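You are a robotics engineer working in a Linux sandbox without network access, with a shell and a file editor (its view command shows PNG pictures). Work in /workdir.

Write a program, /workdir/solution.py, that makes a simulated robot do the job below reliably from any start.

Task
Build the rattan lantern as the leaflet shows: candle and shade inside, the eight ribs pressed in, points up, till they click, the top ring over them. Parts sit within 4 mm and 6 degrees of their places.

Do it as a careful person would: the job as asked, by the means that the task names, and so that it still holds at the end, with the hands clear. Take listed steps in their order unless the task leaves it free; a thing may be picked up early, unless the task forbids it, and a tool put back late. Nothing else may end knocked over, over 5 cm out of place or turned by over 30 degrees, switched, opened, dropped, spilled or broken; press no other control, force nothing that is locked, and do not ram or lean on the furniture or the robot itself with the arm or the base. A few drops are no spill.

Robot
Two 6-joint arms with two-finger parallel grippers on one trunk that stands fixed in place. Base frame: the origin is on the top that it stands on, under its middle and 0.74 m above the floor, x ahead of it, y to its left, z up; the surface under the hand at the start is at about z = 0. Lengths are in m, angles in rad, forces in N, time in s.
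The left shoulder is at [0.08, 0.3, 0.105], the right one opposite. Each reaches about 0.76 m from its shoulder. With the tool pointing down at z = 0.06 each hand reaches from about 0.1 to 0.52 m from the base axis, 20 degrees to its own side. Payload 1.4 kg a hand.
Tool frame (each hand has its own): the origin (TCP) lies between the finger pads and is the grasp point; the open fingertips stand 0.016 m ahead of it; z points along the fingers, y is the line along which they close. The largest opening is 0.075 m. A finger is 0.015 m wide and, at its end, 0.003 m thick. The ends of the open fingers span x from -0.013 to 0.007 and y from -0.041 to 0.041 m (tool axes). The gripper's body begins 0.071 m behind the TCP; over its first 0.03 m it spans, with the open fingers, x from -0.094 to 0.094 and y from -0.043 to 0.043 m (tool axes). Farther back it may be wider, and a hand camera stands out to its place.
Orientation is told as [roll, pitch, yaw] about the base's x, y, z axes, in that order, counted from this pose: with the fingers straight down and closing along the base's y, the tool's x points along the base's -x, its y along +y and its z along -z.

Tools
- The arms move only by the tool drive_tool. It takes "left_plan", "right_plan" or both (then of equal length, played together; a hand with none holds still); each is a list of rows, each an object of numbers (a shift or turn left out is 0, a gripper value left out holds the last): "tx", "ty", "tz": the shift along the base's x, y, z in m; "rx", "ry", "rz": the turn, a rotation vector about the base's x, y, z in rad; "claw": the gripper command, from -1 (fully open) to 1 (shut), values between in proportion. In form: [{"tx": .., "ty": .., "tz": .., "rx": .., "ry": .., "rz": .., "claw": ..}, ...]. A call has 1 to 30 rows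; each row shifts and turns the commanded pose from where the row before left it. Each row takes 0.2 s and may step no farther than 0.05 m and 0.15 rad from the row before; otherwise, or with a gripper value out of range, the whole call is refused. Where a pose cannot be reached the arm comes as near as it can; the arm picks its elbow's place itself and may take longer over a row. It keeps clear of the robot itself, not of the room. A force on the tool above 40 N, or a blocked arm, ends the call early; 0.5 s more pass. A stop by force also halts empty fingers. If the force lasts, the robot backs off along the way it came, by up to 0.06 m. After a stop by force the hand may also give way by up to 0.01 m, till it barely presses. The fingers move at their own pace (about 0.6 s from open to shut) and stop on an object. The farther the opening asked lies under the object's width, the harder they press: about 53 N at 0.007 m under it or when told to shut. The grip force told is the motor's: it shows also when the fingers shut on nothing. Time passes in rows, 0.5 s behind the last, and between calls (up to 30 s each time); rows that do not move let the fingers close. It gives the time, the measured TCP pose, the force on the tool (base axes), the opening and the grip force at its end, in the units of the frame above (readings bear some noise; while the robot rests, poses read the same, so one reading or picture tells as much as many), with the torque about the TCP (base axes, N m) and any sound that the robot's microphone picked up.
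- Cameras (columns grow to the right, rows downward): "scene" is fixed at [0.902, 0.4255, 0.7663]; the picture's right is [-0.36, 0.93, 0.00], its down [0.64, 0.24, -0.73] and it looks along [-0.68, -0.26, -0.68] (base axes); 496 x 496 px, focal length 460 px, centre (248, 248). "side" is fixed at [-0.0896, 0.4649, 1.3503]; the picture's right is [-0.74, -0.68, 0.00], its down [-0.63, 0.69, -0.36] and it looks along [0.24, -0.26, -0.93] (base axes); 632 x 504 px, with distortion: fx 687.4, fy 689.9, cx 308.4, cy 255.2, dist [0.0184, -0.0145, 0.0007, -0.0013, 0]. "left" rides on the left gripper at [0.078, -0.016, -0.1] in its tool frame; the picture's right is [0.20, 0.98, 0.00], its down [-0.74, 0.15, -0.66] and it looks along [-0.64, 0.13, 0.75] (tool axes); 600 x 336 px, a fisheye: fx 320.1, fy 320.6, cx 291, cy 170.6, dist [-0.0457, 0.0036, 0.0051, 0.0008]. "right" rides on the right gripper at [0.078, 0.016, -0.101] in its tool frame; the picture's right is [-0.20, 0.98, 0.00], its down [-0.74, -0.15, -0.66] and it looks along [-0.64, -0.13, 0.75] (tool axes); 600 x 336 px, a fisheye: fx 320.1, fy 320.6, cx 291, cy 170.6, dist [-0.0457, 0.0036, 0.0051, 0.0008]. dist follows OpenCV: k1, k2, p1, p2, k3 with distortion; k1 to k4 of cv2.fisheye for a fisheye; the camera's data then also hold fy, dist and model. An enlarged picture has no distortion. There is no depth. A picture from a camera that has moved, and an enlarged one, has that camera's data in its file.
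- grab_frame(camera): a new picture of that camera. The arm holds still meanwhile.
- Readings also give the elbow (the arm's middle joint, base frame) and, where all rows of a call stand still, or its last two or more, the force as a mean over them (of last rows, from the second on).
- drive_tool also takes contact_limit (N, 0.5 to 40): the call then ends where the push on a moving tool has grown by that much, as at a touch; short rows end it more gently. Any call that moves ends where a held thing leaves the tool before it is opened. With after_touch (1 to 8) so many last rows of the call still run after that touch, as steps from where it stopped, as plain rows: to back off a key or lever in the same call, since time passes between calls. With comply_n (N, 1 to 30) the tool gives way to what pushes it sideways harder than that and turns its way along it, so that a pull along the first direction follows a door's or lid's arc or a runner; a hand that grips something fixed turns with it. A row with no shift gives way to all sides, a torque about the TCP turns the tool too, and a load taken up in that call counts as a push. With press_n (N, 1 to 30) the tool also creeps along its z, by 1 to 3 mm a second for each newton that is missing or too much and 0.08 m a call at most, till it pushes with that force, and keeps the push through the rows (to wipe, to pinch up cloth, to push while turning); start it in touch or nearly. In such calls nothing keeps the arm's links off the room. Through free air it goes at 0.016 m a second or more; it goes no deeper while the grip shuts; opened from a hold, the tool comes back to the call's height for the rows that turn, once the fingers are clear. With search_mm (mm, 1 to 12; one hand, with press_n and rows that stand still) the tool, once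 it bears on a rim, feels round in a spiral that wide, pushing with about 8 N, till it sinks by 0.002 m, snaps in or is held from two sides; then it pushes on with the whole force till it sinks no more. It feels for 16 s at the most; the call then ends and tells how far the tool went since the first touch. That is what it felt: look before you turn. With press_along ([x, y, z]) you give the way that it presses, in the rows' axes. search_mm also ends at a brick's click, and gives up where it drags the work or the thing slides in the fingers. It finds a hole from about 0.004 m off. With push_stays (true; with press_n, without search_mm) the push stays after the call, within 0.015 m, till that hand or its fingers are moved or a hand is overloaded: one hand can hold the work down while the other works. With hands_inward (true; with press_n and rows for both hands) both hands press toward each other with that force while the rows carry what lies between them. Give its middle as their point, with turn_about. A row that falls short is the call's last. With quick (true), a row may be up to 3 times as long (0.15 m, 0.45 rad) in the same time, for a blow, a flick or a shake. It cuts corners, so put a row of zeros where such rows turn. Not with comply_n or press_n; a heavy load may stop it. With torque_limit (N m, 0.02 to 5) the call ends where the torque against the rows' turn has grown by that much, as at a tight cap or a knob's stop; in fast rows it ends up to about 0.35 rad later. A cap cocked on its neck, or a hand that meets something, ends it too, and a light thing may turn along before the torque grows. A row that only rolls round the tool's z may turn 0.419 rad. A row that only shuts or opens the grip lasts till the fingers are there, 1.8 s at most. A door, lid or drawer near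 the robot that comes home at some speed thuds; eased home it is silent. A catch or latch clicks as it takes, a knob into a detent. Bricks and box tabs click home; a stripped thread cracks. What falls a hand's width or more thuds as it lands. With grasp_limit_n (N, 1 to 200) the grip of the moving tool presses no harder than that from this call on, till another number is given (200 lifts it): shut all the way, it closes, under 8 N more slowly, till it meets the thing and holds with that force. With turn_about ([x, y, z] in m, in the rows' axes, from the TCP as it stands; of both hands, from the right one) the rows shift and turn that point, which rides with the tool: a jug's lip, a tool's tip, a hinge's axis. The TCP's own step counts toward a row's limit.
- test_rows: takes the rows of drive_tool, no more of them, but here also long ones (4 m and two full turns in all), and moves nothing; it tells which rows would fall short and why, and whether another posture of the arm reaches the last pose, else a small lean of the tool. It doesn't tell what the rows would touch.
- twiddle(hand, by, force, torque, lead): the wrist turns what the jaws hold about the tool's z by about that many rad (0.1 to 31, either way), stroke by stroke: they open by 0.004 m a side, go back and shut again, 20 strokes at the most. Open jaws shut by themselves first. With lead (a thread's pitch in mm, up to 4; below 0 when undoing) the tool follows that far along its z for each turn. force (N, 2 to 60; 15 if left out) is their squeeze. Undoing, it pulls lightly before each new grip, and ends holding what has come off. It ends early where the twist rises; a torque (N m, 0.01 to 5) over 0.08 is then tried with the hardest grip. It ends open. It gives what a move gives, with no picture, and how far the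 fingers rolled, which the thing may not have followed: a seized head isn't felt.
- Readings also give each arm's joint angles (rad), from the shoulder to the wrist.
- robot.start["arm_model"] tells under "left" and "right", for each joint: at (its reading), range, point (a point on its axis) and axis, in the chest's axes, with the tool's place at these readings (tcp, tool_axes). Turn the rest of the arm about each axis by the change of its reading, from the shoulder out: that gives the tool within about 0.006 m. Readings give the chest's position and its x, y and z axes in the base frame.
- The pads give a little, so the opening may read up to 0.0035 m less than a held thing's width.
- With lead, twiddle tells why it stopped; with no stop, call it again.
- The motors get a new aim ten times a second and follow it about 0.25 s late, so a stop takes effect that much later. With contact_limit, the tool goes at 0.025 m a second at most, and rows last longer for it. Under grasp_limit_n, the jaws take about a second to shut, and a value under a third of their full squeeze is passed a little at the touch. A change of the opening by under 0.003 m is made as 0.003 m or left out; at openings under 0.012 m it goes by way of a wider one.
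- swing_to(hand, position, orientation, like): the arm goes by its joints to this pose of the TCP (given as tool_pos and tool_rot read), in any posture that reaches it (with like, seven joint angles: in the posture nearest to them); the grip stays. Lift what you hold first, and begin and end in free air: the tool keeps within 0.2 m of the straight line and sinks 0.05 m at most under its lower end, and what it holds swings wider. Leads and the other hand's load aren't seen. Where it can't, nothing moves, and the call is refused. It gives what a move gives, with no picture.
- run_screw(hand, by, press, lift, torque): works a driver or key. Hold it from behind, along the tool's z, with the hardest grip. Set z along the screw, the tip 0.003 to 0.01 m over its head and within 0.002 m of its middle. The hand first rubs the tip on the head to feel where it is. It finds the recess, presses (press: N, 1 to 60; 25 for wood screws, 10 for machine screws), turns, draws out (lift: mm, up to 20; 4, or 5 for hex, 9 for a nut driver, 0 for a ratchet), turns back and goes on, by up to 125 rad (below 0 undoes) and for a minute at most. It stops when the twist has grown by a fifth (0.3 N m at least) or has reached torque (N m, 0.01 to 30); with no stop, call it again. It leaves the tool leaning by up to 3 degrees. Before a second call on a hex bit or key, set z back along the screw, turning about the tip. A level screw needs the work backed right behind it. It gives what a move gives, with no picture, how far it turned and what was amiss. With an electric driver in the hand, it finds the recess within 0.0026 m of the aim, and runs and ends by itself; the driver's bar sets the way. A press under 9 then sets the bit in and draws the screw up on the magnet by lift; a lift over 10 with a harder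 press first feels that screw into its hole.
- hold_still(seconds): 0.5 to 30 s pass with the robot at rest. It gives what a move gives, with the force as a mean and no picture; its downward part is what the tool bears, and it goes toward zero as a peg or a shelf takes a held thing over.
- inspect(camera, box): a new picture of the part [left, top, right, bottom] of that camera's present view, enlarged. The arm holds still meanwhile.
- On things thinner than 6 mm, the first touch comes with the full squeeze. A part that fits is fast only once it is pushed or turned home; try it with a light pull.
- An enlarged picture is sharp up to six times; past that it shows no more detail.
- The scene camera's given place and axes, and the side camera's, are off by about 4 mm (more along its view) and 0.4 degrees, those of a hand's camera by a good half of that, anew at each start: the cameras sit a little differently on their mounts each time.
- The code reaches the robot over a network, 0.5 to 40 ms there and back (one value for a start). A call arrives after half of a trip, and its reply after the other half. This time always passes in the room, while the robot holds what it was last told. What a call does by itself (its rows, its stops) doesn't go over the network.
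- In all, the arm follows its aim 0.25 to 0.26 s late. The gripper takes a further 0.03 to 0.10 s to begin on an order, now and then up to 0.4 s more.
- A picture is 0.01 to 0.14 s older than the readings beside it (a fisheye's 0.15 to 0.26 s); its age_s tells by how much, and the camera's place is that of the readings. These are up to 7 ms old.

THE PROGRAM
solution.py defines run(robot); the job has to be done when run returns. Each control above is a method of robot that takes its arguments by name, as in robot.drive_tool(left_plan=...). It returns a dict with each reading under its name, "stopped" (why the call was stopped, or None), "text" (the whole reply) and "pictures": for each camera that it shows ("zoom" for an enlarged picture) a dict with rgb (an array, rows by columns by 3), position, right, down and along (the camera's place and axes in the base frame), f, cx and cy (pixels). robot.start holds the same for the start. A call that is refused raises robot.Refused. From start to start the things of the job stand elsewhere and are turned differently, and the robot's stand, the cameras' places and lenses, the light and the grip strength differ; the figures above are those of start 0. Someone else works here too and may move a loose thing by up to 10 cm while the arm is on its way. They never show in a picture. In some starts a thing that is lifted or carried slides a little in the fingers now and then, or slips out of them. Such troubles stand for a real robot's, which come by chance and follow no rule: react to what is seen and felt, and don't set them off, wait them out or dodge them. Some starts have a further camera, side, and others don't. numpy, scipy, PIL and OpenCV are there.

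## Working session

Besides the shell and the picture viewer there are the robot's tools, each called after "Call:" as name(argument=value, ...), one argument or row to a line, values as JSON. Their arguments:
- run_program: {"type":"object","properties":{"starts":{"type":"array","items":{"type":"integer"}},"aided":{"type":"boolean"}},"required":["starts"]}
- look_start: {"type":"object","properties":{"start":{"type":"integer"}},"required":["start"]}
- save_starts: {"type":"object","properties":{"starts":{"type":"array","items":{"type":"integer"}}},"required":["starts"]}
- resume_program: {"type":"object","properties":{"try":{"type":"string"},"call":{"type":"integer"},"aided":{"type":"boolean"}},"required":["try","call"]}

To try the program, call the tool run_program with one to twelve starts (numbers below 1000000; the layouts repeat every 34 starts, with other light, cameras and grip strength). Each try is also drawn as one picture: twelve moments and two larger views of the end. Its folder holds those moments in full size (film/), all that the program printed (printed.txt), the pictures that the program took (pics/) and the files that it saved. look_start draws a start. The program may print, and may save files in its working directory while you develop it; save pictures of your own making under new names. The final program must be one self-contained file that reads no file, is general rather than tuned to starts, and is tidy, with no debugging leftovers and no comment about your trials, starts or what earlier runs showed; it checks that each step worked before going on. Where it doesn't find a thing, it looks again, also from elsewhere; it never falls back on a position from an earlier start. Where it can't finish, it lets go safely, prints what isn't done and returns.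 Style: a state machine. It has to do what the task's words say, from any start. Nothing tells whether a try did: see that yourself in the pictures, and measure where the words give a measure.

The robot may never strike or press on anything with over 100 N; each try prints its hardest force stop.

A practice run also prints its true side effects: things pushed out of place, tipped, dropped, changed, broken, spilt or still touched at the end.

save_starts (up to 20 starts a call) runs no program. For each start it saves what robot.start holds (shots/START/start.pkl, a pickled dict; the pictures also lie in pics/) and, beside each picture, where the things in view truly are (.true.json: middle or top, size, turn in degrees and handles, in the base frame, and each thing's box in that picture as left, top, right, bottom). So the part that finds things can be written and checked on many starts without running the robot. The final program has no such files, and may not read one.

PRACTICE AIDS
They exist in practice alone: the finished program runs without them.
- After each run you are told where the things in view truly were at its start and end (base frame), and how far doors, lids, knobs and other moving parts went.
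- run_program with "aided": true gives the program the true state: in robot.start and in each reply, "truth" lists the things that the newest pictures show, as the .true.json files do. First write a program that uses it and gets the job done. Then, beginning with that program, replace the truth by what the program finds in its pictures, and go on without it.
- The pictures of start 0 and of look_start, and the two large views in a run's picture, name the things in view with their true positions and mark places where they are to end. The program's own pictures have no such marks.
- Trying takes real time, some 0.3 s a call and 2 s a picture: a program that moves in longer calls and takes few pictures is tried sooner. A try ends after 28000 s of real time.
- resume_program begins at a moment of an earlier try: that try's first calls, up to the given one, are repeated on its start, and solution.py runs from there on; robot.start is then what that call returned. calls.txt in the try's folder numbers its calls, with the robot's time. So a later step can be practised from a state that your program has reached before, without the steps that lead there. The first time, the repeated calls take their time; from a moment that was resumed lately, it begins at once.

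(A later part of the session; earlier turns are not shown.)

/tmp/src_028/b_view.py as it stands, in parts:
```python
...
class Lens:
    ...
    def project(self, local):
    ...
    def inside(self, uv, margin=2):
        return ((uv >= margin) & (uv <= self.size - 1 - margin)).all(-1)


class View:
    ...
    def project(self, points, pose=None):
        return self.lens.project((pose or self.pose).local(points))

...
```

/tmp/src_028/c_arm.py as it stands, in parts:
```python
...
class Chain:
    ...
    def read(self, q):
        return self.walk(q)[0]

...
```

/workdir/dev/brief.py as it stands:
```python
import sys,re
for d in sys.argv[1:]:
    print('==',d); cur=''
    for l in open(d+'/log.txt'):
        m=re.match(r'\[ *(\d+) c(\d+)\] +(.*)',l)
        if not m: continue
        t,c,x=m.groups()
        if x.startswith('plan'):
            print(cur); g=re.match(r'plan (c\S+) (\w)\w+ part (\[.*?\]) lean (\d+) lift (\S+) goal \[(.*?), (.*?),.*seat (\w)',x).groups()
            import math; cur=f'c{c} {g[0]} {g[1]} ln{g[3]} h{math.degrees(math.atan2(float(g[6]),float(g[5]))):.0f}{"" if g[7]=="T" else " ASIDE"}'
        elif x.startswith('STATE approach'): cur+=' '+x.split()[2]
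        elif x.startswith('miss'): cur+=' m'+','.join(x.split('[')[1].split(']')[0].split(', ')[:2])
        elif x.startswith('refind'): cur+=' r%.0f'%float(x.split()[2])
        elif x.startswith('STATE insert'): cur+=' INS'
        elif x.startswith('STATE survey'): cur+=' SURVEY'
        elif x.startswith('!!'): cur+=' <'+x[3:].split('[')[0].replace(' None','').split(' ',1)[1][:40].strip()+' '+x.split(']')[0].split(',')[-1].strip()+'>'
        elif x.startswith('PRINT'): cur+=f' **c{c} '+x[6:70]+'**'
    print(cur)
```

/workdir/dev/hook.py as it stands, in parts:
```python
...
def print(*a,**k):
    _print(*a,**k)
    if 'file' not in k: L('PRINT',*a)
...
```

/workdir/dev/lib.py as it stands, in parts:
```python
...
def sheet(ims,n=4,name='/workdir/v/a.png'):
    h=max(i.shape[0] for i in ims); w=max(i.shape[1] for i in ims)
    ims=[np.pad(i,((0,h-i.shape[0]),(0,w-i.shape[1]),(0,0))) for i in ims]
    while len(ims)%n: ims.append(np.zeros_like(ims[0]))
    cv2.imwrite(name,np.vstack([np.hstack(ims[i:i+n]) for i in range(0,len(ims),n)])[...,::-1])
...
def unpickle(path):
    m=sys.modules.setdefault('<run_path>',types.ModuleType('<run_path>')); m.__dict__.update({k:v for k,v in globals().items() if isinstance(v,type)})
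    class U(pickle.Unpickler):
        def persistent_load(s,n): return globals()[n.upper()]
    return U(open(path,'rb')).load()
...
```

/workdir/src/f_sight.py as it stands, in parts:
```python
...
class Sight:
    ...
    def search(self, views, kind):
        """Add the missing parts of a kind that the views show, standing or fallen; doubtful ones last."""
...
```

Call:
run_program(
  starts=[137,144,139,141,142,143,146,147],
)

```text
start 137: the program ran to its end; ended at 760 s after 480 calls; force stops 0; side effects: none; picture: runs/029_start137/film.png
truly, at the start (base frame, m): battery candle middle [0.138, 0.184, 0.022], turned -89.0 degrees; woven shade middle [0.244, 0.495, 0.062], turned 10.0 degrees; top ring middle [0.395, 0.345, 0.017], turned -90.0 degrees; cane rib middle [0.285, -0.04, 0.084], turned -90.0 degrees; cane rib middle [0.285, -0.095, 0.084], turned -90.0 degrees; cane rib middle [0.285, -0.15, 0.084], turned -90.0 degrees; cane rib middle [0.285, -0.205, 0.084], turned -90.0 degrees; cane rib middle [0.37, -0.04, 0.084], turned -90.0 degrees; cane rib middle [0.37, -0.095, 0.084], turned -90.0 degrees; cane rib middle [0.37, -0.15, 0.084], turned -90.0 degrees; cane rib middle [0.37, -0.205, 0.084], turned -90.0 degrees; lantern base middle [0.32, 0.15, 0.024], turned -90.0 degrees; lantern work board middle [0.34, 0.15, 0.018], turned -90.0 degrees; leaflet middle [0.595, 0.138, 0.133], turned -90.0 degrees; teal work t-shirt middle [0.466, 0.698, 0.046], its own corners (two of the hem, then the upper outer ends) [[0.509, 0.797, 0.002], [0.49, 0.765, 0.002], [0.426, 0.795, 0.031], [0.44, 0.794, 0.004]], the middle of its top edge [0.445, 0.64, 0.079], 12% lying open
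truly, at the end (base frame, m): battery candle middle [0.322, 0.149, 0.069], turned 99.0 degrees; woven shade middle [0.323, 0.151, 0.084], turned -67.0 degrees; top ring middle [0.321, 0.15, 0.144], turned -134.0 degrees; cane rib middle [0.378, 0.15, 0.092], turned -30.0 degrees; cane rib middle [0.28, 0.189, 0.092], turned -70.0 degrees; cane rib middle [0.264, 0.149, 0.092], turned -30.0 degrees; cane rib middle [0.282, 0.109, 0.092], turned -40.0 degrees; cane rib middle [0.362, 0.11, 0.092], turned -76.0 degrees; cane rib middle [0.322, 0.093, 0.092], turned -105.0 degrees; cane rib middle [0.361, 0.19, 0.092], turned -56.0 degrees; cane rib middle [0.321, 0.207, 0.092], turned -19.0 degrees; lantern base middle [0.321, 0.15, 0.024], turned -89.0 degrees; lantern work board middle [0.34, 0.15, 0.018], turned -90.0 degrees; teal work t-shirt middle [0.466, 0.698, 0.046], its own corners (two of the hem, then the upper outer ends) [[0.509, 0.797, 0.002], [0.49, 0.765, 0.002], [0.426, 0.795, 0.031], [0.44, 0.794, 0.004]], the middle of its top edge [0.445, 0.64, 0.079], 12% lying open
The candle is laid down, to be taken anew.
All parts are in their places; 8 of 8 ribs were heard to click.
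713 s, 480 calls

start 144: the program ran to its end; ended at 969 s after 606 calls; force stops 0; side effects: none; picture: runs/029_start144/film.png
truly, at the start (base frame, m): battery candle middle [0.133, 0.441, 0.022], turned 89.0 degrees; woven shade middle [0.31, 0.485, 0.062], turned -90.0 degrees; top ring middle [0.368, 0.326, 0.017], turned 171.0 degrees; cane rib middle [0.285, -0.04, 0.084], turned -90.0 degrees; cane rib middle [0.285, -0.095, 0.084], turned -90.0 degrees; cane rib middle [0.285, -0.15, 0.084], turned -90.0 degrees; cane rib middle [0.285, -0.205, 0.084], turned -90.0 degrees; cane rib middle [0.37, -0.04, 0.084], turned -90.0 degrees; cane rib middle [0.37, -0.095, 0.084], turned -90.0 degrees; cane rib middle [0.37, -0.15, 0.084], turned -90.0 degrees; cane rib middle [0.37, -0.205, 0.084], turned -90.0 degrees; lantern base middle [0.32, 0.15, 0.024], turned -90.0 degrees; lantern work board middle [0.34, 0.15, 0.018], turned -90.0 degrees; leaflet middle [0.613, 0.094, 0.133], turned -92.0 degrees; teal work t-shirt middle [0.466, 0.698, 0.046], its own corners (two of the hem, then the upper outer ends) [[0.509, 0.797, 0.002], [0.49, 0.765, 0.002], [0.426, 0.795, 0.031], [0.44, 0.794, 0.004]], the middle of its top edge [0.445, 0.64, 0.079], 12% lying open
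truly, at the end (base frame, m): battery candle middle [0.322, 0.15, 0.069], turned -86.0 degrees; woven shade middle [0.323, 0.149, 0.084], turned -158.0 degrees; top ring middle [0.321, 0.15, 0.144], turned 136.0 degrees; cane rib middle [0.362, 0.111, 0.092], turned -70.0 degrees; cane rib middle [0.36, 0.191, 0.092], turned -71.0 degrees; cane rib middle [0.264, 0.148, 0.092], turned -30.0 degrees; cane rib middle [0.323, 0.093, 0.092], turned -64.0 degrees; cane rib middle [0.378, 0.151, 0.092], turned -36.0 degrees; cane rib middle [0.28, 0.189, 0.092], turned -21.0 degrees; cane rib middle [0.319, 0.207, 0.092], turned -15.0 degrees; cane rib middle [0.282, 0.108, 0.092], turned -55.0 degrees; lantern base middle [0.321, 0.15, 0.024], turned -88.0 degrees; lantern work board middle [0.34, 0.15, 0.018], turned -90.0 degrees; teal work t-shirt middle [0.466, 0.698, 0.046], its own corners (two of the hem, then the upper outer ends) [[0.509, 0.797, 0.002], [0.49, 0.765, 0.002], [0.426, 0.795, 0.031], [0.44, 0.794, 0.004]], the middle of its top edge [0.445, 0.64, 0.079], 12% lying open
The candle is laid down, to be taken anew.
All parts are in their places; 8 of 8 ribs were heard to click.
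846 s, 606 calls

start 139: the program ran to its end; ended at 1514 s after 721 calls; force stops 0; side effects: none; picture: runs/029_start139/film.png
truly, at the start (base frame, m): battery candle middle [0.262, 0.383, 0.047], turned 55.0 degrees; woven shade middle [0.28, 0.586, 0.058], turned 90.0 degrees; top ring middle [0.395, 0.345, 0.017], turned -90.0 degrees; cane rib middle [0.285, -0.04, 0.084], turned -90.0 degrees; cane rib middle [0.285, -0.095, 0.084], turned -90.0 degrees; cane rib middle [0.285, -0.15, 0.084], turned -90.0 degrees; cane rib middle [0.285, -0.205, 0.084], turned -90.0 degrees; cane rib middle [0.37, -0.04, 0.084], turned -90.0 degrees; cane rib middle [0.37, -0.095, 0.084], turned -90.0 degrees; cane rib middle [0.37, -0.15, 0.084], turned -90.0 degrees; cane rib middle [0.37, -0.205, 0.084], turned -90.0 degrees; lantern base middle [0.32, 0.15, 0.024], turned -90.0 degrees; lantern work board middle [0.34, 0.15, 0.018], turned -90.0 degrees; leaflet middle [0.599, 0.068, 0.133], turned -90.0 degrees; teal work t-shirt middle [0.466, 0.698, 0.046], its own corners (two of the hem, then the upper outer ends) [[0.509, 0.797, 0.002], [0.49, 0.765, 0.002], [0.426, 0.795, 0.031], [0.44, 0.794, 0.004]], the middle of its top edge [0.445, 0.64, 0.079], 12% lying open
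truly, at the end (base frame, m): battery candle middle [0.322, 0.15, 0.069], turned -27.0 degrees; woven shade middle [0.323, 0.149, 0.084], turned 22.0 degrees; top ring middle [0.395, 0.345, 0.017], turned -90.0 degrees; cane rib middle [0.265, 0.151, 0.092], turned -78.0 degrees; cane rib middle [0.321, 0.093, 0.092], turned -132.0 degrees; cane rib middle [0.379, 0.149, 0.092], turned -10.0 degrees; cane rib middle [0.362, 0.109, 0.092], turned -49.0 degrees; cane rib middle [0.282, 0.191, 0.092], turned -77.0 degrees; cane rib middle [0.323, 0.207, 0.092], turned -15.0 degrees; cane rib middle [0.363, 0.19, 0.092], turned -54.0 degrees; cane rib middle [0.498, -0.075, 0.006], turned -180.0 degrees; lantern base middle [0.322, 0.15, 0.024], turned -91.0 degrees; lantern work board middle [0.34, 0.15, 0.018], turned -90.0 degrees; teal work t-shirt middle [0.466, 0.698, 0.046], its own corners (two of the hem, then the upper outer ends) [[0.509, 0.797, 0.002], [0.49, 0.765, 0.002], [0.426, 0.795, 0.031], [0.44, 0.794, 0.004]], the middle of its top edge [0.445, 0.64, 0.079], 12% lying open
carry: the right arm stopped: stopped in row 6 (right hand): the held thing left the tool; the commanded pose is now the measured one
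grasp: the left arm stopped: stopped in row 9 (left hand): the held thing left the tool; the commanded pose is now the measured one
grasp: the left arm stopped: stopped in row 8 (left hand): the held thing left the tool; the commanded pose is now the measured one
choose: no arm can take the rib as it seems to lie
choose: no arm can take the rib as it seems to lie
choose: no arm can take the rib as it seems to lie
choose: no arm can take the rib as it seems to lie
choose: no arm can take the rib as it seems to lie
approach: the rib lies the other way round
choose: no arm can take the rib as it seems to lie
choose: no arm can take the rib as it seems to lie
choose: no arm can take the rib as it seems to lie
choose: no arm can take the rib as it seems to lie
choose: no arm can take the rib as it seems to lie
choose: no arm can take the rib as it seems to lie
Not done: rib, ring
1090 s, 721 calls

start 141: the program ran to its end; ended at 779 s after 487 calls; force stops 0; side effects: none; picture: runs/029_start141/film.png
truly, at the start (base frame, m): battery candle middle [0.212, 0.418, 0.047], turned -60.0 degrees; woven shade middle [0.31, 0.485, 0.062], turned -90.0 degrees; top ring middle [0.395, 0.345, 0.017], turned -90.0 degrees; cane rib middle [0.285, -0.04, 0.084], turned -90.0 degrees; cane rib middle [0.285, -0.095, 0.084], turned -90.0 degrees; cane rib middle [0.285, -0.15, 0.084], turned -90.0 degrees; cane rib middle [0.285, -0.205, 0.084], turned -90.0 degrees; cane rib middle [0.37, -0.04, 0.084], turned -90.0 degrees; cane rib middle [0.37, -0.095, 0.084], turned -90.0 degrees; cane rib middle [0.37, -0.15, 0.084], turned -90.0 degrees; cane rib middle [0.37, -0.205, 0.084], turned -90.0 degrees; lantern base middle [0.32, 0.15, 0.024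], turned -90.0 degrees; lantern work board middle [0.34, 0.15, 0.018], turned -90.0 degrees; leaflet middle [0.627, 0.208, 0.133], turned -91.0 degrees; teal work t-shirt middle [0.466, 0.698, 0.046], its own corners (two of the hem, then the upper outer ends) [[0.509, 0.797, 0.002], [0.49, 0.765, 0.002], [0.426, 0.795, 0.031], [0.44, 0.794, 0.004]], the middle of its top edge [0.445, 0.64, 0.079], 12% lying open
truly, at the end (base frame, m): battery candle middle [0.322, 0.15, 0.069], turned -162.0 degrees; woven shade middle [0.323, 0.149, 0.084], turned -161.0 degrees; top ring middle [0.322, 0.15, 0.144], turned -136.0 degrees; cane rib middle [0.378, 0.149, 0.092], turned -33.0 degrees; cane rib middle [0.361, 0.109, 0.092], turned -72.0 degrees; cane rib middle [0.362, 0.189, 0.092], turned -60.0 degrees; cane rib middle [0.32, 0.093, 0.092], turned 0.0 degrees; cane rib middle [0.282, 0.191, 0.092], turned -79.0 degrees; cane rib middle [0.264, 0.151, 0.092], turned -38.0 degrees; cane rib middle [0.28, 0.11, 0.092], turned -69.0 degrees; cane rib middle [0.323, 0.207, 0.092], turned -20.0 degrees; lantern base middle [0.321, 0.15, 0.024], turned -91.0 degrees; lantern work board middle [0.34, 0.15, 0.018], turned -90.0 degrees; teal work t-shirt middle [0.466, 0.698, 0.046], its own corners (two of the hem, then the upper outer ends) [[0.509, 0.797, 0.002], [0.49, 0.765, 0.002], [0.426, 0.795, 0.031], [0.44, 0.794, 0.004]], the middle of its top edge [0.445, 0.64, 0.079], 12% lying open
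All parts are in their places; 8 of 8 ribs were heard to click.
709 s, 487 calls

start 142: the program ran to its end; ended at 728 s after 496 calls; force stops 0; side effects: none; picture: runs/029_start142/film.png
truly, at the start (base frame, m): battery candle middle [0.268, 0.343, 0.047], turned -38.0 degrees; woven shade middle [0.31, 0.485, 0.062], turned -90.0 degrees; top ring middle [0.395, 0.345, 0.017], turned -90.0 degrees; cane rib middle [0.285, -0.04, 0.084], turned -90.0 degrees; cane rib middle [0.285, -0.095, 0.084], turned -90.0 degrees; cane rib middle [0.285, -0.15, 0.084], turned -90.0 degrees; cane rib middle [0.285, -0.205, 0.084], turned -90.0 degrees; cane rib middle [0.37, -0.04, 0.084], turned -90.0 degrees; cane rib middle [0.37, -0.095, 0.084], turned -90.0 degrees; cane rib middle [0.37, -0.15, 0.084], turned -90.0 degrees; cane rib middle [0.37, -0.205, 0.084], turned -90.0 degrees; lantern base middle [0.32, 0.15, 0.024], turned -90.0 degrees; leaflet middle [0.611, 0.228, 0.133], turned -87.0 degrees; lantern work board middle [0.34, 0.15, 0.018], turned -90.0 degrees; teal work t-shirt middle [0.466, 0.698, 0.046], its own corners (two of the hem, then the upper outer ends) [[0.509, 0.797, 0.002], [0.49, 0.765, 0.002], [0.426, 0.795, 0.031], [0.44, 0.794, 0.004]], the middle of its top edge [0.445, 0.64, 0.079], 12% lying open
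truly, at the end (base frame, m): battery candle middle [0.322, 0.15, 0.069], turned -108.0 degrees; woven shade middle [0.323, 0.151, 0.084], turned -160.0 degrees; top ring middle [0.322, 0.15, 0.144], turned -135.0 degrees; cane rib middle [0.362, 0.11, 0.092], turned -71.0 degrees; cane rib middle [0.264, 0.149, 0.092], turned -30.0 degrees; cane rib middle [0.322, 0.093, 0.092], turned -92.0 degrees; cane rib middle [0.281, 0.109, 0.092], turned -40.0 degrees; cane rib middle [0.378, 0.151, 0.092], turned -35.0 degrees; cane rib middle [0.361, 0.191, 0.092], turned -71.0 degrees; cane rib middle [0.321, 0.207, 0.092], turned -15.0 degrees; cane rib middle [0.28, 0.19, 0.092], turned -8.0 degrees; lantern base middle [0.321, 0.15, 0.024], turned -89.0 degrees; lantern work board middle [0.34, 0.15, 0.018], turned -90.0 degrees; teal work t-shirt middle [0.466, 0.698, 0.046], its own corners (two of the hem, then the upper outer ends) [[0.509, 0.797, 0.002], [0.49, 0.765, 0.002], [0.426, 0.795, 0.031], [0.44, 0.794, 0.004]], the middle of its top edge [0.445, 0.64, 0.079], 12% lying open; leaflet middle [0.611, 0.228, 0.133], turned -87.0 degrees
All parts are in their places; 8 of 8 ribs were heard to click.
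713 s, 496 calls

start 143: the program ran to its end; ended at 943 s after 578 calls; force stops 0; side effects: none; picture: runs/029_start143/film.png
truly, at the start (base frame, m): battery candle middle [0.275, 0.301, 0.047], turned -179.0 degrees; woven shade middle [0.248, 0.534, 0.062], turned 172.0 degrees; top ring middle [0.395, 0.345, 0.017], turned -90.0 degrees; cane rib middle [0.285, -0.04, 0.084], turned -90.0 degrees; cane rib middle [0.285, -0.095, 0.084], turned -90.0 degrees; cane rib middle [0.285, -0.15, 0.084], turned -90.0 degrees; cane rib middle [0.285, -0.205, 0.084], turned -90.0 degrees; cane rib middle [0.37, -0.04, 0.084], turned -90.0 degrees; cane rib middle [0.37, -0.095, 0.084], turned -90.0 degrees; cane rib middle [0.37, -0.15, 0.084], turned -90.0 degrees; cane rib middle [0.37, -0.205, 0.084], turned -90.0 degrees; lantern base middle [0.32, 0.15, 0.024], turned -90.0 degrees; lantern work board middle [0.34, 0.15, 0.018], turned -90.0 degrees; leaflet middle [0.617, 0.166, 0.133], turned -93.0 degrees; teal work t-shirt middle [0.466, 0.698, 0.046], its own corners (two of the hem, then the upper outer ends) [[0.509, 0.797, 0.002], [0.49, 0.765, 0.002], [0.426, 0.795, 0.031], [0.44, 0.794, 0.004]], the middle of its top edge [0.445, 0.64, 0.079], 12% lying open
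truly, at the end (base frame, m): battery candle middle [0.32, 0.148, 0.069], turned 123.0 degrees; woven shade middle [0.321, 0.149, 0.084], turned 96.0 degrees; top ring middle [0.318, 0.149, 0.144], turned -134.0 degrees; cane rib middle [0.376, 0.15, 0.092], turned -30.0 degrees; cane rib middle [0.361, 0.109, 0.092], turned -69.0 degrees; cane rib middle [0.262, 0.147, 0.092], turned -29.0 degrees; cane rib middle [0.321, 0.092, 0.092], turned -75.0 degrees; cane rib middle [0.278, 0.188, 0.092], turned -19.0 degrees; cane rib middle [0.358, 0.19, 0.092], turned -49.0 degrees; cane rib middle [0.28, 0.107, 0.092], turned -94.0 degrees; cane rib middle [0.318, 0.206, 0.092], turned -13.0 degrees; lantern base middle [0.319, 0.149, 0.024], turned -88.0 degrees; lantern work board middle [0.34, 0.15, 0.018], turned -90.0 degrees; teal work t-shirt middle [0.466, 0.698, 0.046], its own corners (two of the hem, then the upper outer ends) [[0.509, 0.797, 0.002], [0.49, 0.765, 0.002], [0.426, 0.795, 0.031], [0.44, 0.794, 0.004]], the middle of its top edge [0.445, 0.64, 0.079], 12% lying open
approach: the rib's place is unsure
approach: the rib is not where it was seen
All parts are in their places; 8 of 8 ribs were heard to click.
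840 s, 578 calls

start 146: the program ran to its end; ended at 768 s after 522 calls; force stops 0; side effects: none; picture: runs/029_start146/film.png
truly, at the start (base frame, m): battery candle middle [0.364, 0.501, 0.047], turned 145.0 degrees; woven shade middle [0.215, 0.464, 0.062], turned -81.0 degrees; top ring middle [0.393, 0.373, 0.017], turned 86.0 degrees; cane rib middle [0.285, -0.04, 0.084], turned -90.0 degrees; cane rib middle [0.285, -0.095, 0.084], turned -90.0 degrees; cane rib middle [0.285, -0.15, 0.084], turned -90.0 degrees; cane rib middle [0.285, -0.205, 0.084], turned -90.0 degrees; cane rib middle [0.37, -0.04, 0.084], turned -90.0 degrees; cane rib middle [0.37, -0.095, 0.084], turned -90.0 degrees; cane rib middle [0.37, -0.15, 0.084], turned -90.0 degrees; cane rib middle [0.37, -0.205, 0.084], turned -90.0 degrees; lantern base middle [0.32, 0.15, 0.024], turned -90.0 degrees; leaflet middle [0.605, 0.198, 0.133], turned -89.0 degrees; lantern work board middle [0.34, 0.15, 0.018], turned -90.0 degrees; teal work t-shirt middle [0.466, 0.698, 0.046], its own corners (two of the hem, then the upper outer ends) [[0.509, 0.797, 0.002], [0.49, 0.765, 0.002], [0.426, 0.795, 0.031], [0.44, 0.794, 0.004]], the middle of its top edge [0.445, 0.64, 0.079], 12% lying open
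truly, at the end (base frame, m): battery candle middle [0.32, 0.149, 0.069], turned 78.0 degrees; woven shade middle [0.321, 0.148, 0.084], turned 169.0 degrees; top ring middle [0.319, 0.148, 0.144], turned 47.0 degrees; cane rib middle [0.376, 0.151, 0.092], turned -29.0 degrees; cane rib middle [0.277, 0.187, 0.092], turned -70.0 degrees; cane rib middle [0.262, 0.146, 0.092], turned -28.0 degrees; cane rib middle [0.321, 0.091, 0.092], turned -68.0 degrees; cane rib middle [0.361, 0.11, 0.092], turned -76.0 degrees; cane rib middle [0.358, 0.19, 0.092], turned -71.0 degrees; cane rib middle [0.317, 0.205, 0.092], turned -16.0 degrees; cane rib middle [0.281, 0.107, 0.092], turned -59.0 degrees; lantern base middle [0.319, 0.148, 0.024], turned -88.0 degrees; lantern work board middle [0.34, 0.15, 0.018], turned -90.0 degrees; teal work t-shirt middle [0.466, 0.698, 0.046], its own corners (two of the hem, then the upper outer ends) [[0.509, 0.797, 0.002], [0.49, 0.765, 0.002], [0.426, 0.795, 0.031], [0.44, 0.794, 0.004]], the middle of its top edge [0.445, 0.64, 0.079], 12% lying open
All parts are in their places; 8 of 8 ribs were heard to click.
741 s, 522 calls

start 147: the program ran to its end; ended at 770 s after 501 calls; force stops 0; side effects: none; picture: runs/029_start147/film.png
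truly, at the start (base frame, m): battery candle middle [0.241, 0.377, 0.047], turned 46.0 degrees; woven shade middle [0.255, 0.509, 0.062], turned 78.0 degrees; top ring middle [0.395, 0.345, 0.017], turned -90.0 degrees; cane rib middle [0.285, -0.04, 0.084], turned -90.0 degrees; cane rib middle [0.285, -0.095, 0.084], turned -90.0 degrees; cane rib middle [0.285, -0.15, 0.084], turned -90.0 degrees; cane rib middle [0.285, -0.205, 0.084], turned -90.0 degrees; cane rib middle [0.37, -0.04, 0.084], turned -90.0 degrees; cane rib middle [0.37, -0.095, 0.084], turned -90.0 degrees; cane rib middle [0.37, -0.15, 0.084], turned -90.0 degrees; cane rib middle [0.37, -0.205, 0.084], turned -90.0 degrees; lantern base middle [0.32, 0.15, 0.024], turned -90.0 degrees; leaflet middle [0.607, 0.208, 0.133], turned -93.0 degrees; lantern work board middle [0.34, 0.15, 0.018], turned -90.0 degrees; teal work t-shirt middle [0.466, 0.698, 0.046], its own corners (two of the hem, then the upper outer ends) [[0.509, 0.797, 0.002], [0.49, 0.765, 0.002], [0.426, 0.795, 0.031], [0.44, 0.794, 0.004]], the middle of its top edge [0.445, 0.64, 0.079], 12% lying open
truly, at the end (base frame, m): battery candle middle [0.322, 0.151, 0.069], turned -33.0 degrees; woven shade middle [0.323, 0.151, 0.084], turned -9.0 degrees; top ring middle [0.321, 0.15, 0.144], turned -135.0 degrees; cane rib middle [0.362, 0.191, 0.092], turned -93.0 degrees; cane rib middle [0.321, 0.207, 0.092], turned -20.0 degrees; cane rib middle [0.281, 0.11, 0.092], turned -58.0 degrees; cane rib middle [0.362, 0.11, 0.092], turned -56.0 degrees; cane rib middle [0.379, 0.151, 0.092], turned -37.0 degrees; cane rib middle [0.281, 0.19, 0.092], turned -21.0 degrees; cane rib middle [0.265, 0.15, 0.092], turned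 -41.0 degrees; cane rib middle [0.322, 0.093, 0.092], turned -31.0 degrees; lantern base middle [0.322, 0.15, 0.024], turned -90.0 degrees; lantern work board middle [0.34, 0.15, 0.018], turned -90.0 degrees; teal work t-shirt middle [0.466, 0.698, 0.046], its own corners (two of the hem, then the upper outer ends) [[0.509, 0.797, 0.002], [0.49, 0.765, 0.002], [0.426, 0.795, 0.031], [0.44, 0.794, 0.004]], the middle of its top edge [0.445, 0.64, 0.079], 12% lying open
approach: the rib's place is unsure
All parts are in their places; 8 of 8 ribs were heard to click.
726 s, 501 calls
```

View /workdir/runs/029_start139/film.png

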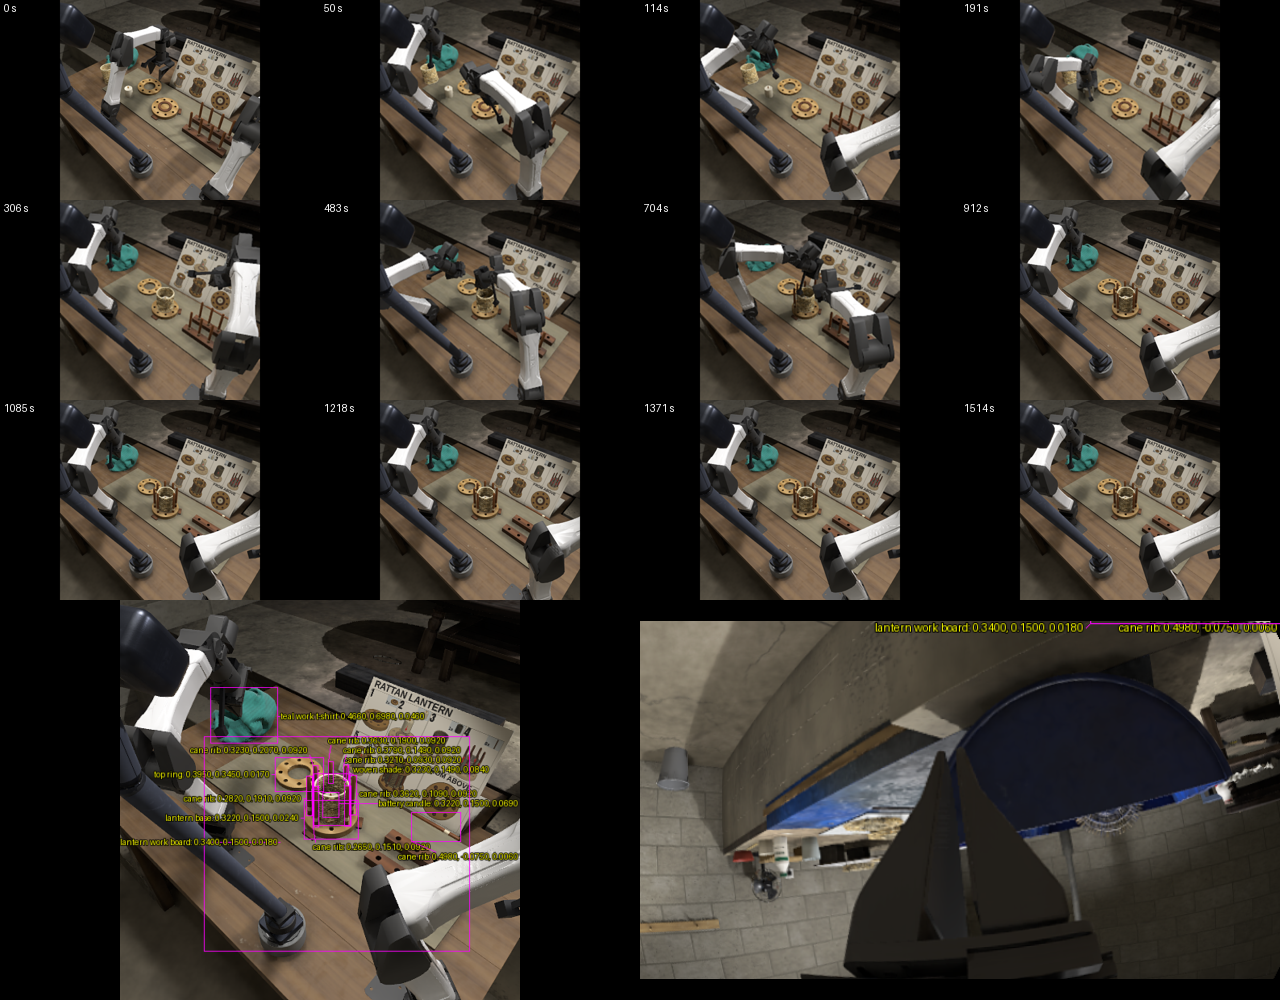

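```bash
cd /workdir && python3 dev/brief.py runs/029_start139 | cut -c1-420; ls runs/029_start139/*.pkl | tr '\n' ' ' | sed 's#runs/029_start139/##g'
```

```text
== runs/029_start139
 SURVEY
c63 c0.9 l ln30 h0 candle r3 r7 r1 r1 r1 m-2.0,0.9 m-1.5,0.2 m-0.5,0.1 INS
c97 c0.5 l ln40 h0 shade r3 r1 r2 r1 m-2.9,1.3 m-1.6,-0.2 m-0.5,0.6 INS
c131 c1.1 r ln59 h45 rib r6 r5 r2 r1 <thud stopped in row 6 (right hand): the -1.6> **c143 carry: the right arm stopped: stopped in row 6 (right hand): the** SURVEY
c159 c1.2 r ln59 h45 rib r5 r2 r3 r3 m-0.4,0.5 m-0.7,-1.4 m-0.6,1.7 m0.6,1.7 m-0.1,-0.5 INS <snap 17.7>
c201 c1.3 r ln59 h90 rib r7 r3 r3 r2 m-1.1,1.3 m-0.8,0.7 m0.6,1.4 m-0.9,0.5 m-0.2,-0.1 INS m-0.9,1.1 m1.1,-1.4 m0.1,-0.9 <snap 18.0>
c253 c1.8 l ln45 h135 rib r4 r1 r3 r2 m-0.3,0.9 m-0.5,0.9 m-1.0,0.6 m-0.8,-0.2 INS <snap 33.4>
c294 c1.0 l ln52 h0 rib r5 r4 r2 r1 <stopped in row 9 (left hand): the held t -0.1> **c307 grasp: the left arm stopped: stopped in row 9 (left hand): the h** SURVEY
c323 c1.2 l ln45 h0 rib r4 r4 r3 r2 <stopped in row 8 (left hand): the held t -1.5> **c334 grasp: the left arm stopped: stopped in row 8 (left hand): the h** SURVEY
c350 c1.6 l ln52 h0 rib r3 r4 r3 r1 m-1.0,-1.1 m-0.6,0.2 m-0.4,-0.3 INS <snap 14.7>
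c384 c1.3 l ln59 h-45 rib r3 r3 r3 r2 m-1.0,-0.1 m-2.6,0.9 m1.4,-0.3 m0.1,0.2 INS <snap 16.7>
c423 c2.2 l ln45 h-180 rib r7 r4 r5 r2 m0.8,0.8 m-0.3,0.1 INS <snap 17.6>
c454 c1.6 l ln45 h-90 rib r4 r4 r4 r2 m-0.3,1.1 m0.2,0.9 INS <snap 12.0> **c484 choose: no arm can take the rib as it seems to lie** SURVEY **c502 choose: no arm can take the rib as it seems to lie** SURVEY **c552 choose: no arm can take the rib as it seems to lie** SURVEY **c566 choose: no arm can take the rib as it seems to lie** SURVEY **c581 choose: no arm can take the rib as it seems to lie** SURVEY
c595 c4.1 r ln59 h-135 rib **c598 approach: the rib lies the other way round** SURVEY **c612 choose: no arm can take the rib as it seems to lie** SURVEY **c627 choose: no arm can take the rib as it seems to lie** SURVEY **c642 choose: no arm can take the rib as it seems to lie** SURVEY **c656 choose: no arm can take the rib as it seems to lie** SURVEY **c703 choose: no arm can take the rib as it seems to lie** SURVEY
st_108_carry.pkl st_111_align.pkl st_122_insert.pkl st_131_choose.pkl st_142_carry.pkl st_147_survey.pkl st_159_choose.pkl st_170_carry.pkl st_172_align.pkl st_192_insert.pkl st_201_choose.pkl st_213_carry.pkl st_215_align.pkl st_229_insert.pkl st_253_choose.pkl st_266_carry.pkl st_268_align.pkl st_283_insert.pkl st_28_survey.pkl st_294_choose.pkl st_311_survey.pkl st_323_choose.pkl st_338_survey.pkl st_350_choose.pkl st_362_carry.pkl st_364_align.pkl st_376_insert.pkl st_384_choose.pkl st_397_carry.pkl st_399_align.pkl st_414_insert.pkl st_423_choose.pkl st_436_carry.pkl st_438_align.pkl st_445_insert.pkl st_454_choose.pkl st_467_carry.pkl st_469_align.pkl st_476_insert.pkl st_484_choose.pkl st_489_survey.pkl st_502_choose.pkl st_504_survey.pkl st_552_choose.pkl st_554_survey.pkl st_566_choose.pkl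 st_568_survey.pkl st_581_choose.pkl st_583_survey.pkl st_595_choose.pkl st_603_survey.pkl st_612_choose.pkl st_614_survey.pkl st_627_choose.pkl st_629_survey.pkl st_63_choose.pkl st_642_choose.pkl st_644_survey.pkl st_656_choose.pkl st_658_survey.pkl st_703_choose.pkl st_705_survey.pkl st_719_choose.pkl st_76_carry.pkl st_78_align.pkl st_89_insert.pkl st_97_choose.pkl views_159.pkl views_323.pkl views_350.pkl views_502.pkl views_516.pkl views_552.pkl views_566.pkl views_581.pkl views_595.pkl views_612.pkl views_627.pkl views_63.pkl views_642.pkl views_656.pkl views_670.pkl views_703.pkl views_719.pkl 
```

```bash
cd /workdir && python3 - <<'E'
import json,glob
for n in range(34):
    seen={}
    for f in glob.glob(f'shots/{n}/pics/*.true.json')+glob.glob(f'shots/{n}/*.true.json'):
        j=json.load(open(f)); 
        for t in (j if isinstance(j,list) else j.get('things',j.get('truth',[]))):
            seen[t['name']]=t
    print(n,[ (k[:8],v['centre'],v['size'],v['yaw'],v.get('tilt')) for k,v in seen.items() if k not in('cane rib','battery candle','woven shade','top ring','lantern base') and (n in (0,12,26,28,19) or 'leaf' in k or not any(w in k for w in('shirt','board')))])
E
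python3 - <<'E'
exec(open('/workdir/dev/lib.py').read())
vs,W=unpickle('runs/029_start139/views_502.pkl'); ims=[]
for v in vs:
    uv=v.project(np.array([.498,-.075,.006]))
    if v.lens.inside(uv,-10):
        im=np.pad(v.rgb,((90,90),(120,120),(0,0)))[int(uv[1]):int(uv[1])+180,int(uv[0]):int(uv[0])+240]
        ims.append(cv2.resize(im,(480,360)))
sheet(ims[:6],3)
E
```

```text
Traceback (most recent call last):
  File "<stdin>", line 8, in <module>
KeyError: 'size'
```

View /workdir/v/a.png

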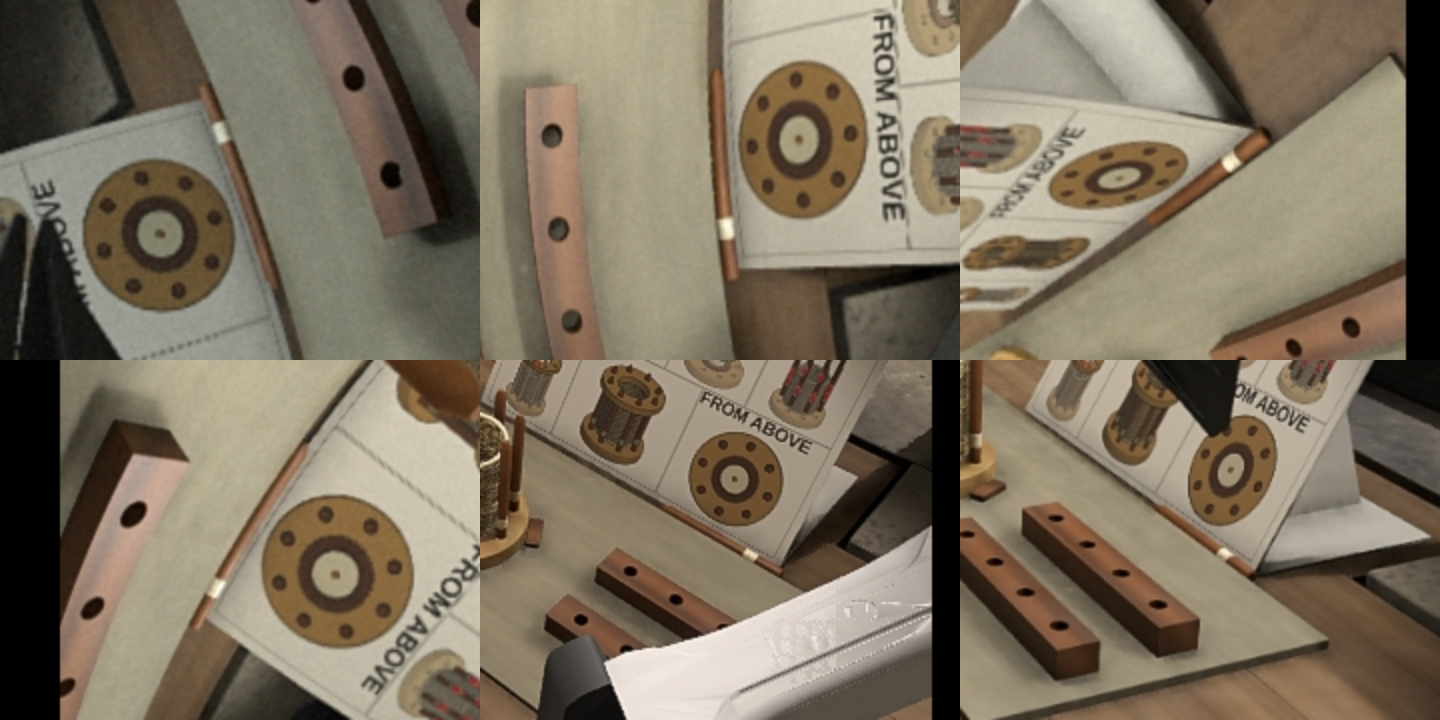

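```bash
cd /workdir && python3 - <<'E'
import glob,re,collections
tot=0
for d in sorted(glob.glob('runs/0*')):
    try: L=open(d+'/log.txt').read().split('\n')
    except: continue
    if int(d[5:8])<10: continue
    if any('DROP' in l for l in L): tag='inj'
    else: tag=''
    st='';ev=[];n=0
    for l in L:
        m=re.search(r'STATE (\w+) ?(\w*)',l)
        if m: st=m.group(1)+':'+m.group(2); n+=m.group(1)=='grasp'
        if '!!' in l and 'left the tool' in l: ev.append(st+('!' if 'thud' in l[:60] else ''))
    tot+=1
    if ev: print(d,tag,n,ev)
print(tot)
E
python3 - <<'E'
import json,glob
for n in range(34):
    seen={}
    for f in glob.glob(f'/workdir/shots/{n}/**/*.true.json',recursive=True):
        j=json.load(open(f)); 
        for t in (j if isinstance(j,list) else j.get('things',j.get('truth',[]))):
            seen[t['name']]=t
    print(n,[ (k[:8],v.get('centre'),v.get('size'),v.get('yaw'),v.get('tilt')) for k,v in seen.items() if k not in('cane rib','battery candle','woven shade','top ring','lantern base') and (n in (0,12,26,28,19) and 'board' in k or not any(w in k for w in('shirt','board')))])
E
```

```text
runs/018_start9  12 ['grasp:ring']
runs/021_start64  12 ['grasp:ring']
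runs/024_start34  15 ['grasp:shade!']
runs/024_start38  14 ['approach:shade', 'carry:rib']
runs/024_start42  13 ['grasp:rib']
runs/025_start34 inj 19 ['grasp:ring']
runs/029_start139  12 ['carry:rib!', 'grasp:rib', 'grasp:rib']
63
0 [('lantern ', [0.34, 0.15, 0.018], [0.82, 0.3, 0.035], -90.0, 0), ('leaflet', [0.626, 0.228, 0.133], [0.42, 0.193, 0.265], -88.0, 0)]
1 [('leaflet', [0.595, 0.138, 0.133], [0.42, 0.193, 0.265], -90.0, 0)]
2 [('leaflet', [0.631, 0.22, 0.133], [0.42, 0.193, 0.265], -91.0, 0)]
3 [('leaflet', [0.599, 0.068, 0.133], [0.42, 0.193, 0.265], -90.0, 0)]
4 [('leaflet', [0.626, 0.242, 0.133], [0.42, 0.193, 0.265], -86.0, 0)]
5 [('leaflet', [0.627, 0.208, 0.133], [0.42, 0.193, 0.265], -91.0, 0)]
6 [('leaflet', [0.611, 0.228, 0.133], [0.42, 0.193, 0.265], -87.0, 0)]
7 [('leaflet', [0.617, 0.166, 0.133], [0.42, 0.193, 0.265], -93.0, 0)]
8 [('leaflet', [0.613, 0.094, 0.133], [0.42, 0.193, 0.265], -92.0, 0)]
9 [('leaflet', [0.602, 0.188, 0.133], [0.42, 0.193, 0.265], -90.0, 0)]
10 [('leaflet', [0.605, 0.198, 0.133], [0.42, 0.193, 0.265], -89.0, 0)]
11 [('leaflet', [0.607, 0.208, 0.133], [0.42, 0.193, 0.265], -93.0, 0)]
12 [('lantern ', [0.34, -0.15, 0.018], [0.82, 0.3, 0.035], -90.0, 0)]
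13 [('leaflet', [0.614, 0.178, 0.133], [0.42, 0.193, 0.265], -91.0, 0)]
14 [('leaflet', [0.616, 0.12, 0.133], [0.42, 0.193, 0.265], -95.0, 0)]
15 [('leaflet', [0.607, 0.093, 0.133], [0.42, 0.193, 0.265], -88.0, 0), ('small br', [0.145, 0.385, -0.212], None, None, None)]
16 [('leaflet', [0.599, 0.147, 0.133], [0.42, 0.193, 0.265], -89.0, 0)]
17 [('leaflet', [0.607, 0.096, 0.133], [0.42, 0.193, 0.265], -93.0, 0)]
18 [('leaflet', [0.62, 0.138, 0.133], [0.42, 0.193, 0.265], -94.0, 0)]
19 [('lantern ', [0.34, 0.1, 0.018], [0.82, 0.3, 0.035], -90.0, 0), ('leaflet', [0.604, 0.084, 0.133], [0.42, 0.193, 0.265], -92.0, 0)]
20 [('leaflet', [0.616, 0.245, 0.133], [0.42, 0.193, 0.265], -90.0, 0)]
21 [('leaflet', [0.608, 0.214, 0.133], [0.42, 0.193, 0.265], -88.0, 0)]
22 [('leaflet', [0.627, 0.153, 0.133], [0.42, 0.193, 0.265], -92.0, 0)]
23 [('leaflet', [0.616, 0.114, 0.133], [0.42, 0.193, 0.265], -88.0, 0)]
24 [('leaflet', [0.611, 0.203, 0.133], [0.42, 0.193, 0.265], -87.0, 0)]
25 [('leaflet', [0.614, 0.092, 0.133], [0.42, 0.193, 0.265], -85.0, 0)]
26 [('lantern ', [0.29, 0.15, 0.018], [0.82, 0.3, 0.035], -90.0, 0), ('leaflet', [0.587, 0.127, 0.133], [0.42, 0.193, 0.265], -90.0, 0)]
27 [('leaflet', [0.618, 0.19, 0.133], [0.42, 0.193, 0.265], -88.0, 0)]
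28 [('leaflet', [0.629, 0.1, 0.133], [0.42, 0.193, 0.265], -90.0, 0), ('lantern ', [0.34, 0.05, 0.018], [0.82, 0.3, 0.035], -90.0, 0)]
29 [('leaflet', [0.603, -0.007, 0.133], [0.42, 0.193, 0.265], -92.0, 0)]
30 [('leaflet', [0.603, 0.093, 0.133], [0.42, 0.193, 0.265], -92.0, 0)]
31 [('leaflet', [0.62, 0.1, 0.133], [0.42, 0.193, 0.265], -87.0, 0)]
32 [('leaflet', [0.625, 0.105, 0.133], [0.42, 0.193, 0.265], -91.0, 0)]
33 [('leaflet', [0.606, 0.233, 0.133], [0.42, 0.193, 0.265], -92.0, 0)]
```

```bash
cd /workdir && awk '/c484\]/,/c552\]/' runs/029_start139/log.txt | grep -v "tr \| mv " | grep "cand\|rib 0.[5-9]\|PRINT\|rightness" | cut -c1-230 | head -40; grep -n "bounds" src/*.py; sed -n 480,487p runs/029_start139/calls.txt | cut -c1-150
```

```text
[ 729 c484] PRINT choose: no arm can take the rib as it seems to lie
[ 746 c502]    cand rib []
[ 746 c502]    cand rib [(0.12, [228, 162, 3], 61), (0.06, [490, -150, 20], 89), (0.05, [284, 71, 18], 89), (0.05, [232, 245, 17], 87), (0.04, [500, -38, 12], 87)]
[ 748 c502]    rightness 0.02 own 0.06
[ 748 c502]    rightness 0.03 own 0.10
[ 750 c502]    f287 rib 0.70 sc87/96 ri45/93 si46/93 ri79/93 le70/95 at [498.6, -146.5, 8.3] d [9.0, 3.1, -11.2] tilt [-0.3, 57.3] sd [0.8, 0.5, 0.9, 4.7]
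[ 751 c502]    f288 rib 0.53 sc69/96 ri34/93 si39/93 ri62/96 le43/95 at [495.8, 0.2, 9.7] d [19.5, 1.4, -13.3] tilt [0.6, -57.3] sd [1.1, 0.6, 1.1, 6.5]
[ 751 c502]    rightness 0.43 own 0.56
[ 751 c502]    rightness -0.30 own 0.10
[ 752 c502] PRINT choose: no arm can take the rib as it seems to lie
[ 766 c516]    cand rib []
[ 766 c516]    cand rib [(0.1, [502, -3, 6], 77), (0.09, [235, 141, 13], 63), (0.08, [138, 545, 2], 74), (0.06, [229, 241, 16], 87), (0.06, [508, -50, 1], 62), (0.05, [412, 15, 8], 88), (0.05, [227, 133, 7], 88), (0.05, [498, -69,
[ 768 c516]    rightness 0.00 own 0.13
[ 768 c516]    rightness 0.07 own 0.18
[ 770 c516]    rightness 0.08 own 0.15
[ 770 c516]    rightness -0.02 own 0.14
[ 771 c516]    rightness 0.00 own 0.25
[ 771 c516]    rightness 0.00 own 0.25
[ 772 c516]    rightness -0.20 own 0.05
[ 772 c516]    rightness 0.21 own 0.25
src/b_wkit.py:94:    tint bounds its colour against the board's: log red over green, green over blue, and green.
src/e_plan.py:116:        self.bounds = [POST, Block(behind, [0, -0.45, 0], [0.4, 0.45, 0.28]),
src/e_plan.py:129:        return self.screens(but) + flames + [collar] + self.bounds
src/f_sight.py:175:                found = volume.candidates(world.screens() + world.bounds[:2], tilt)[:wanted + 3]
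480 862.7 s drive_tool
481 863.6 s drive_tool
482 864.8 s drive_tool
483 865.7 s drive_tool
484 867.2 s drive_tool
485 869.0 s drive_tool
486 870.7 s drive_tool
487 875.0 s drive_tool
```

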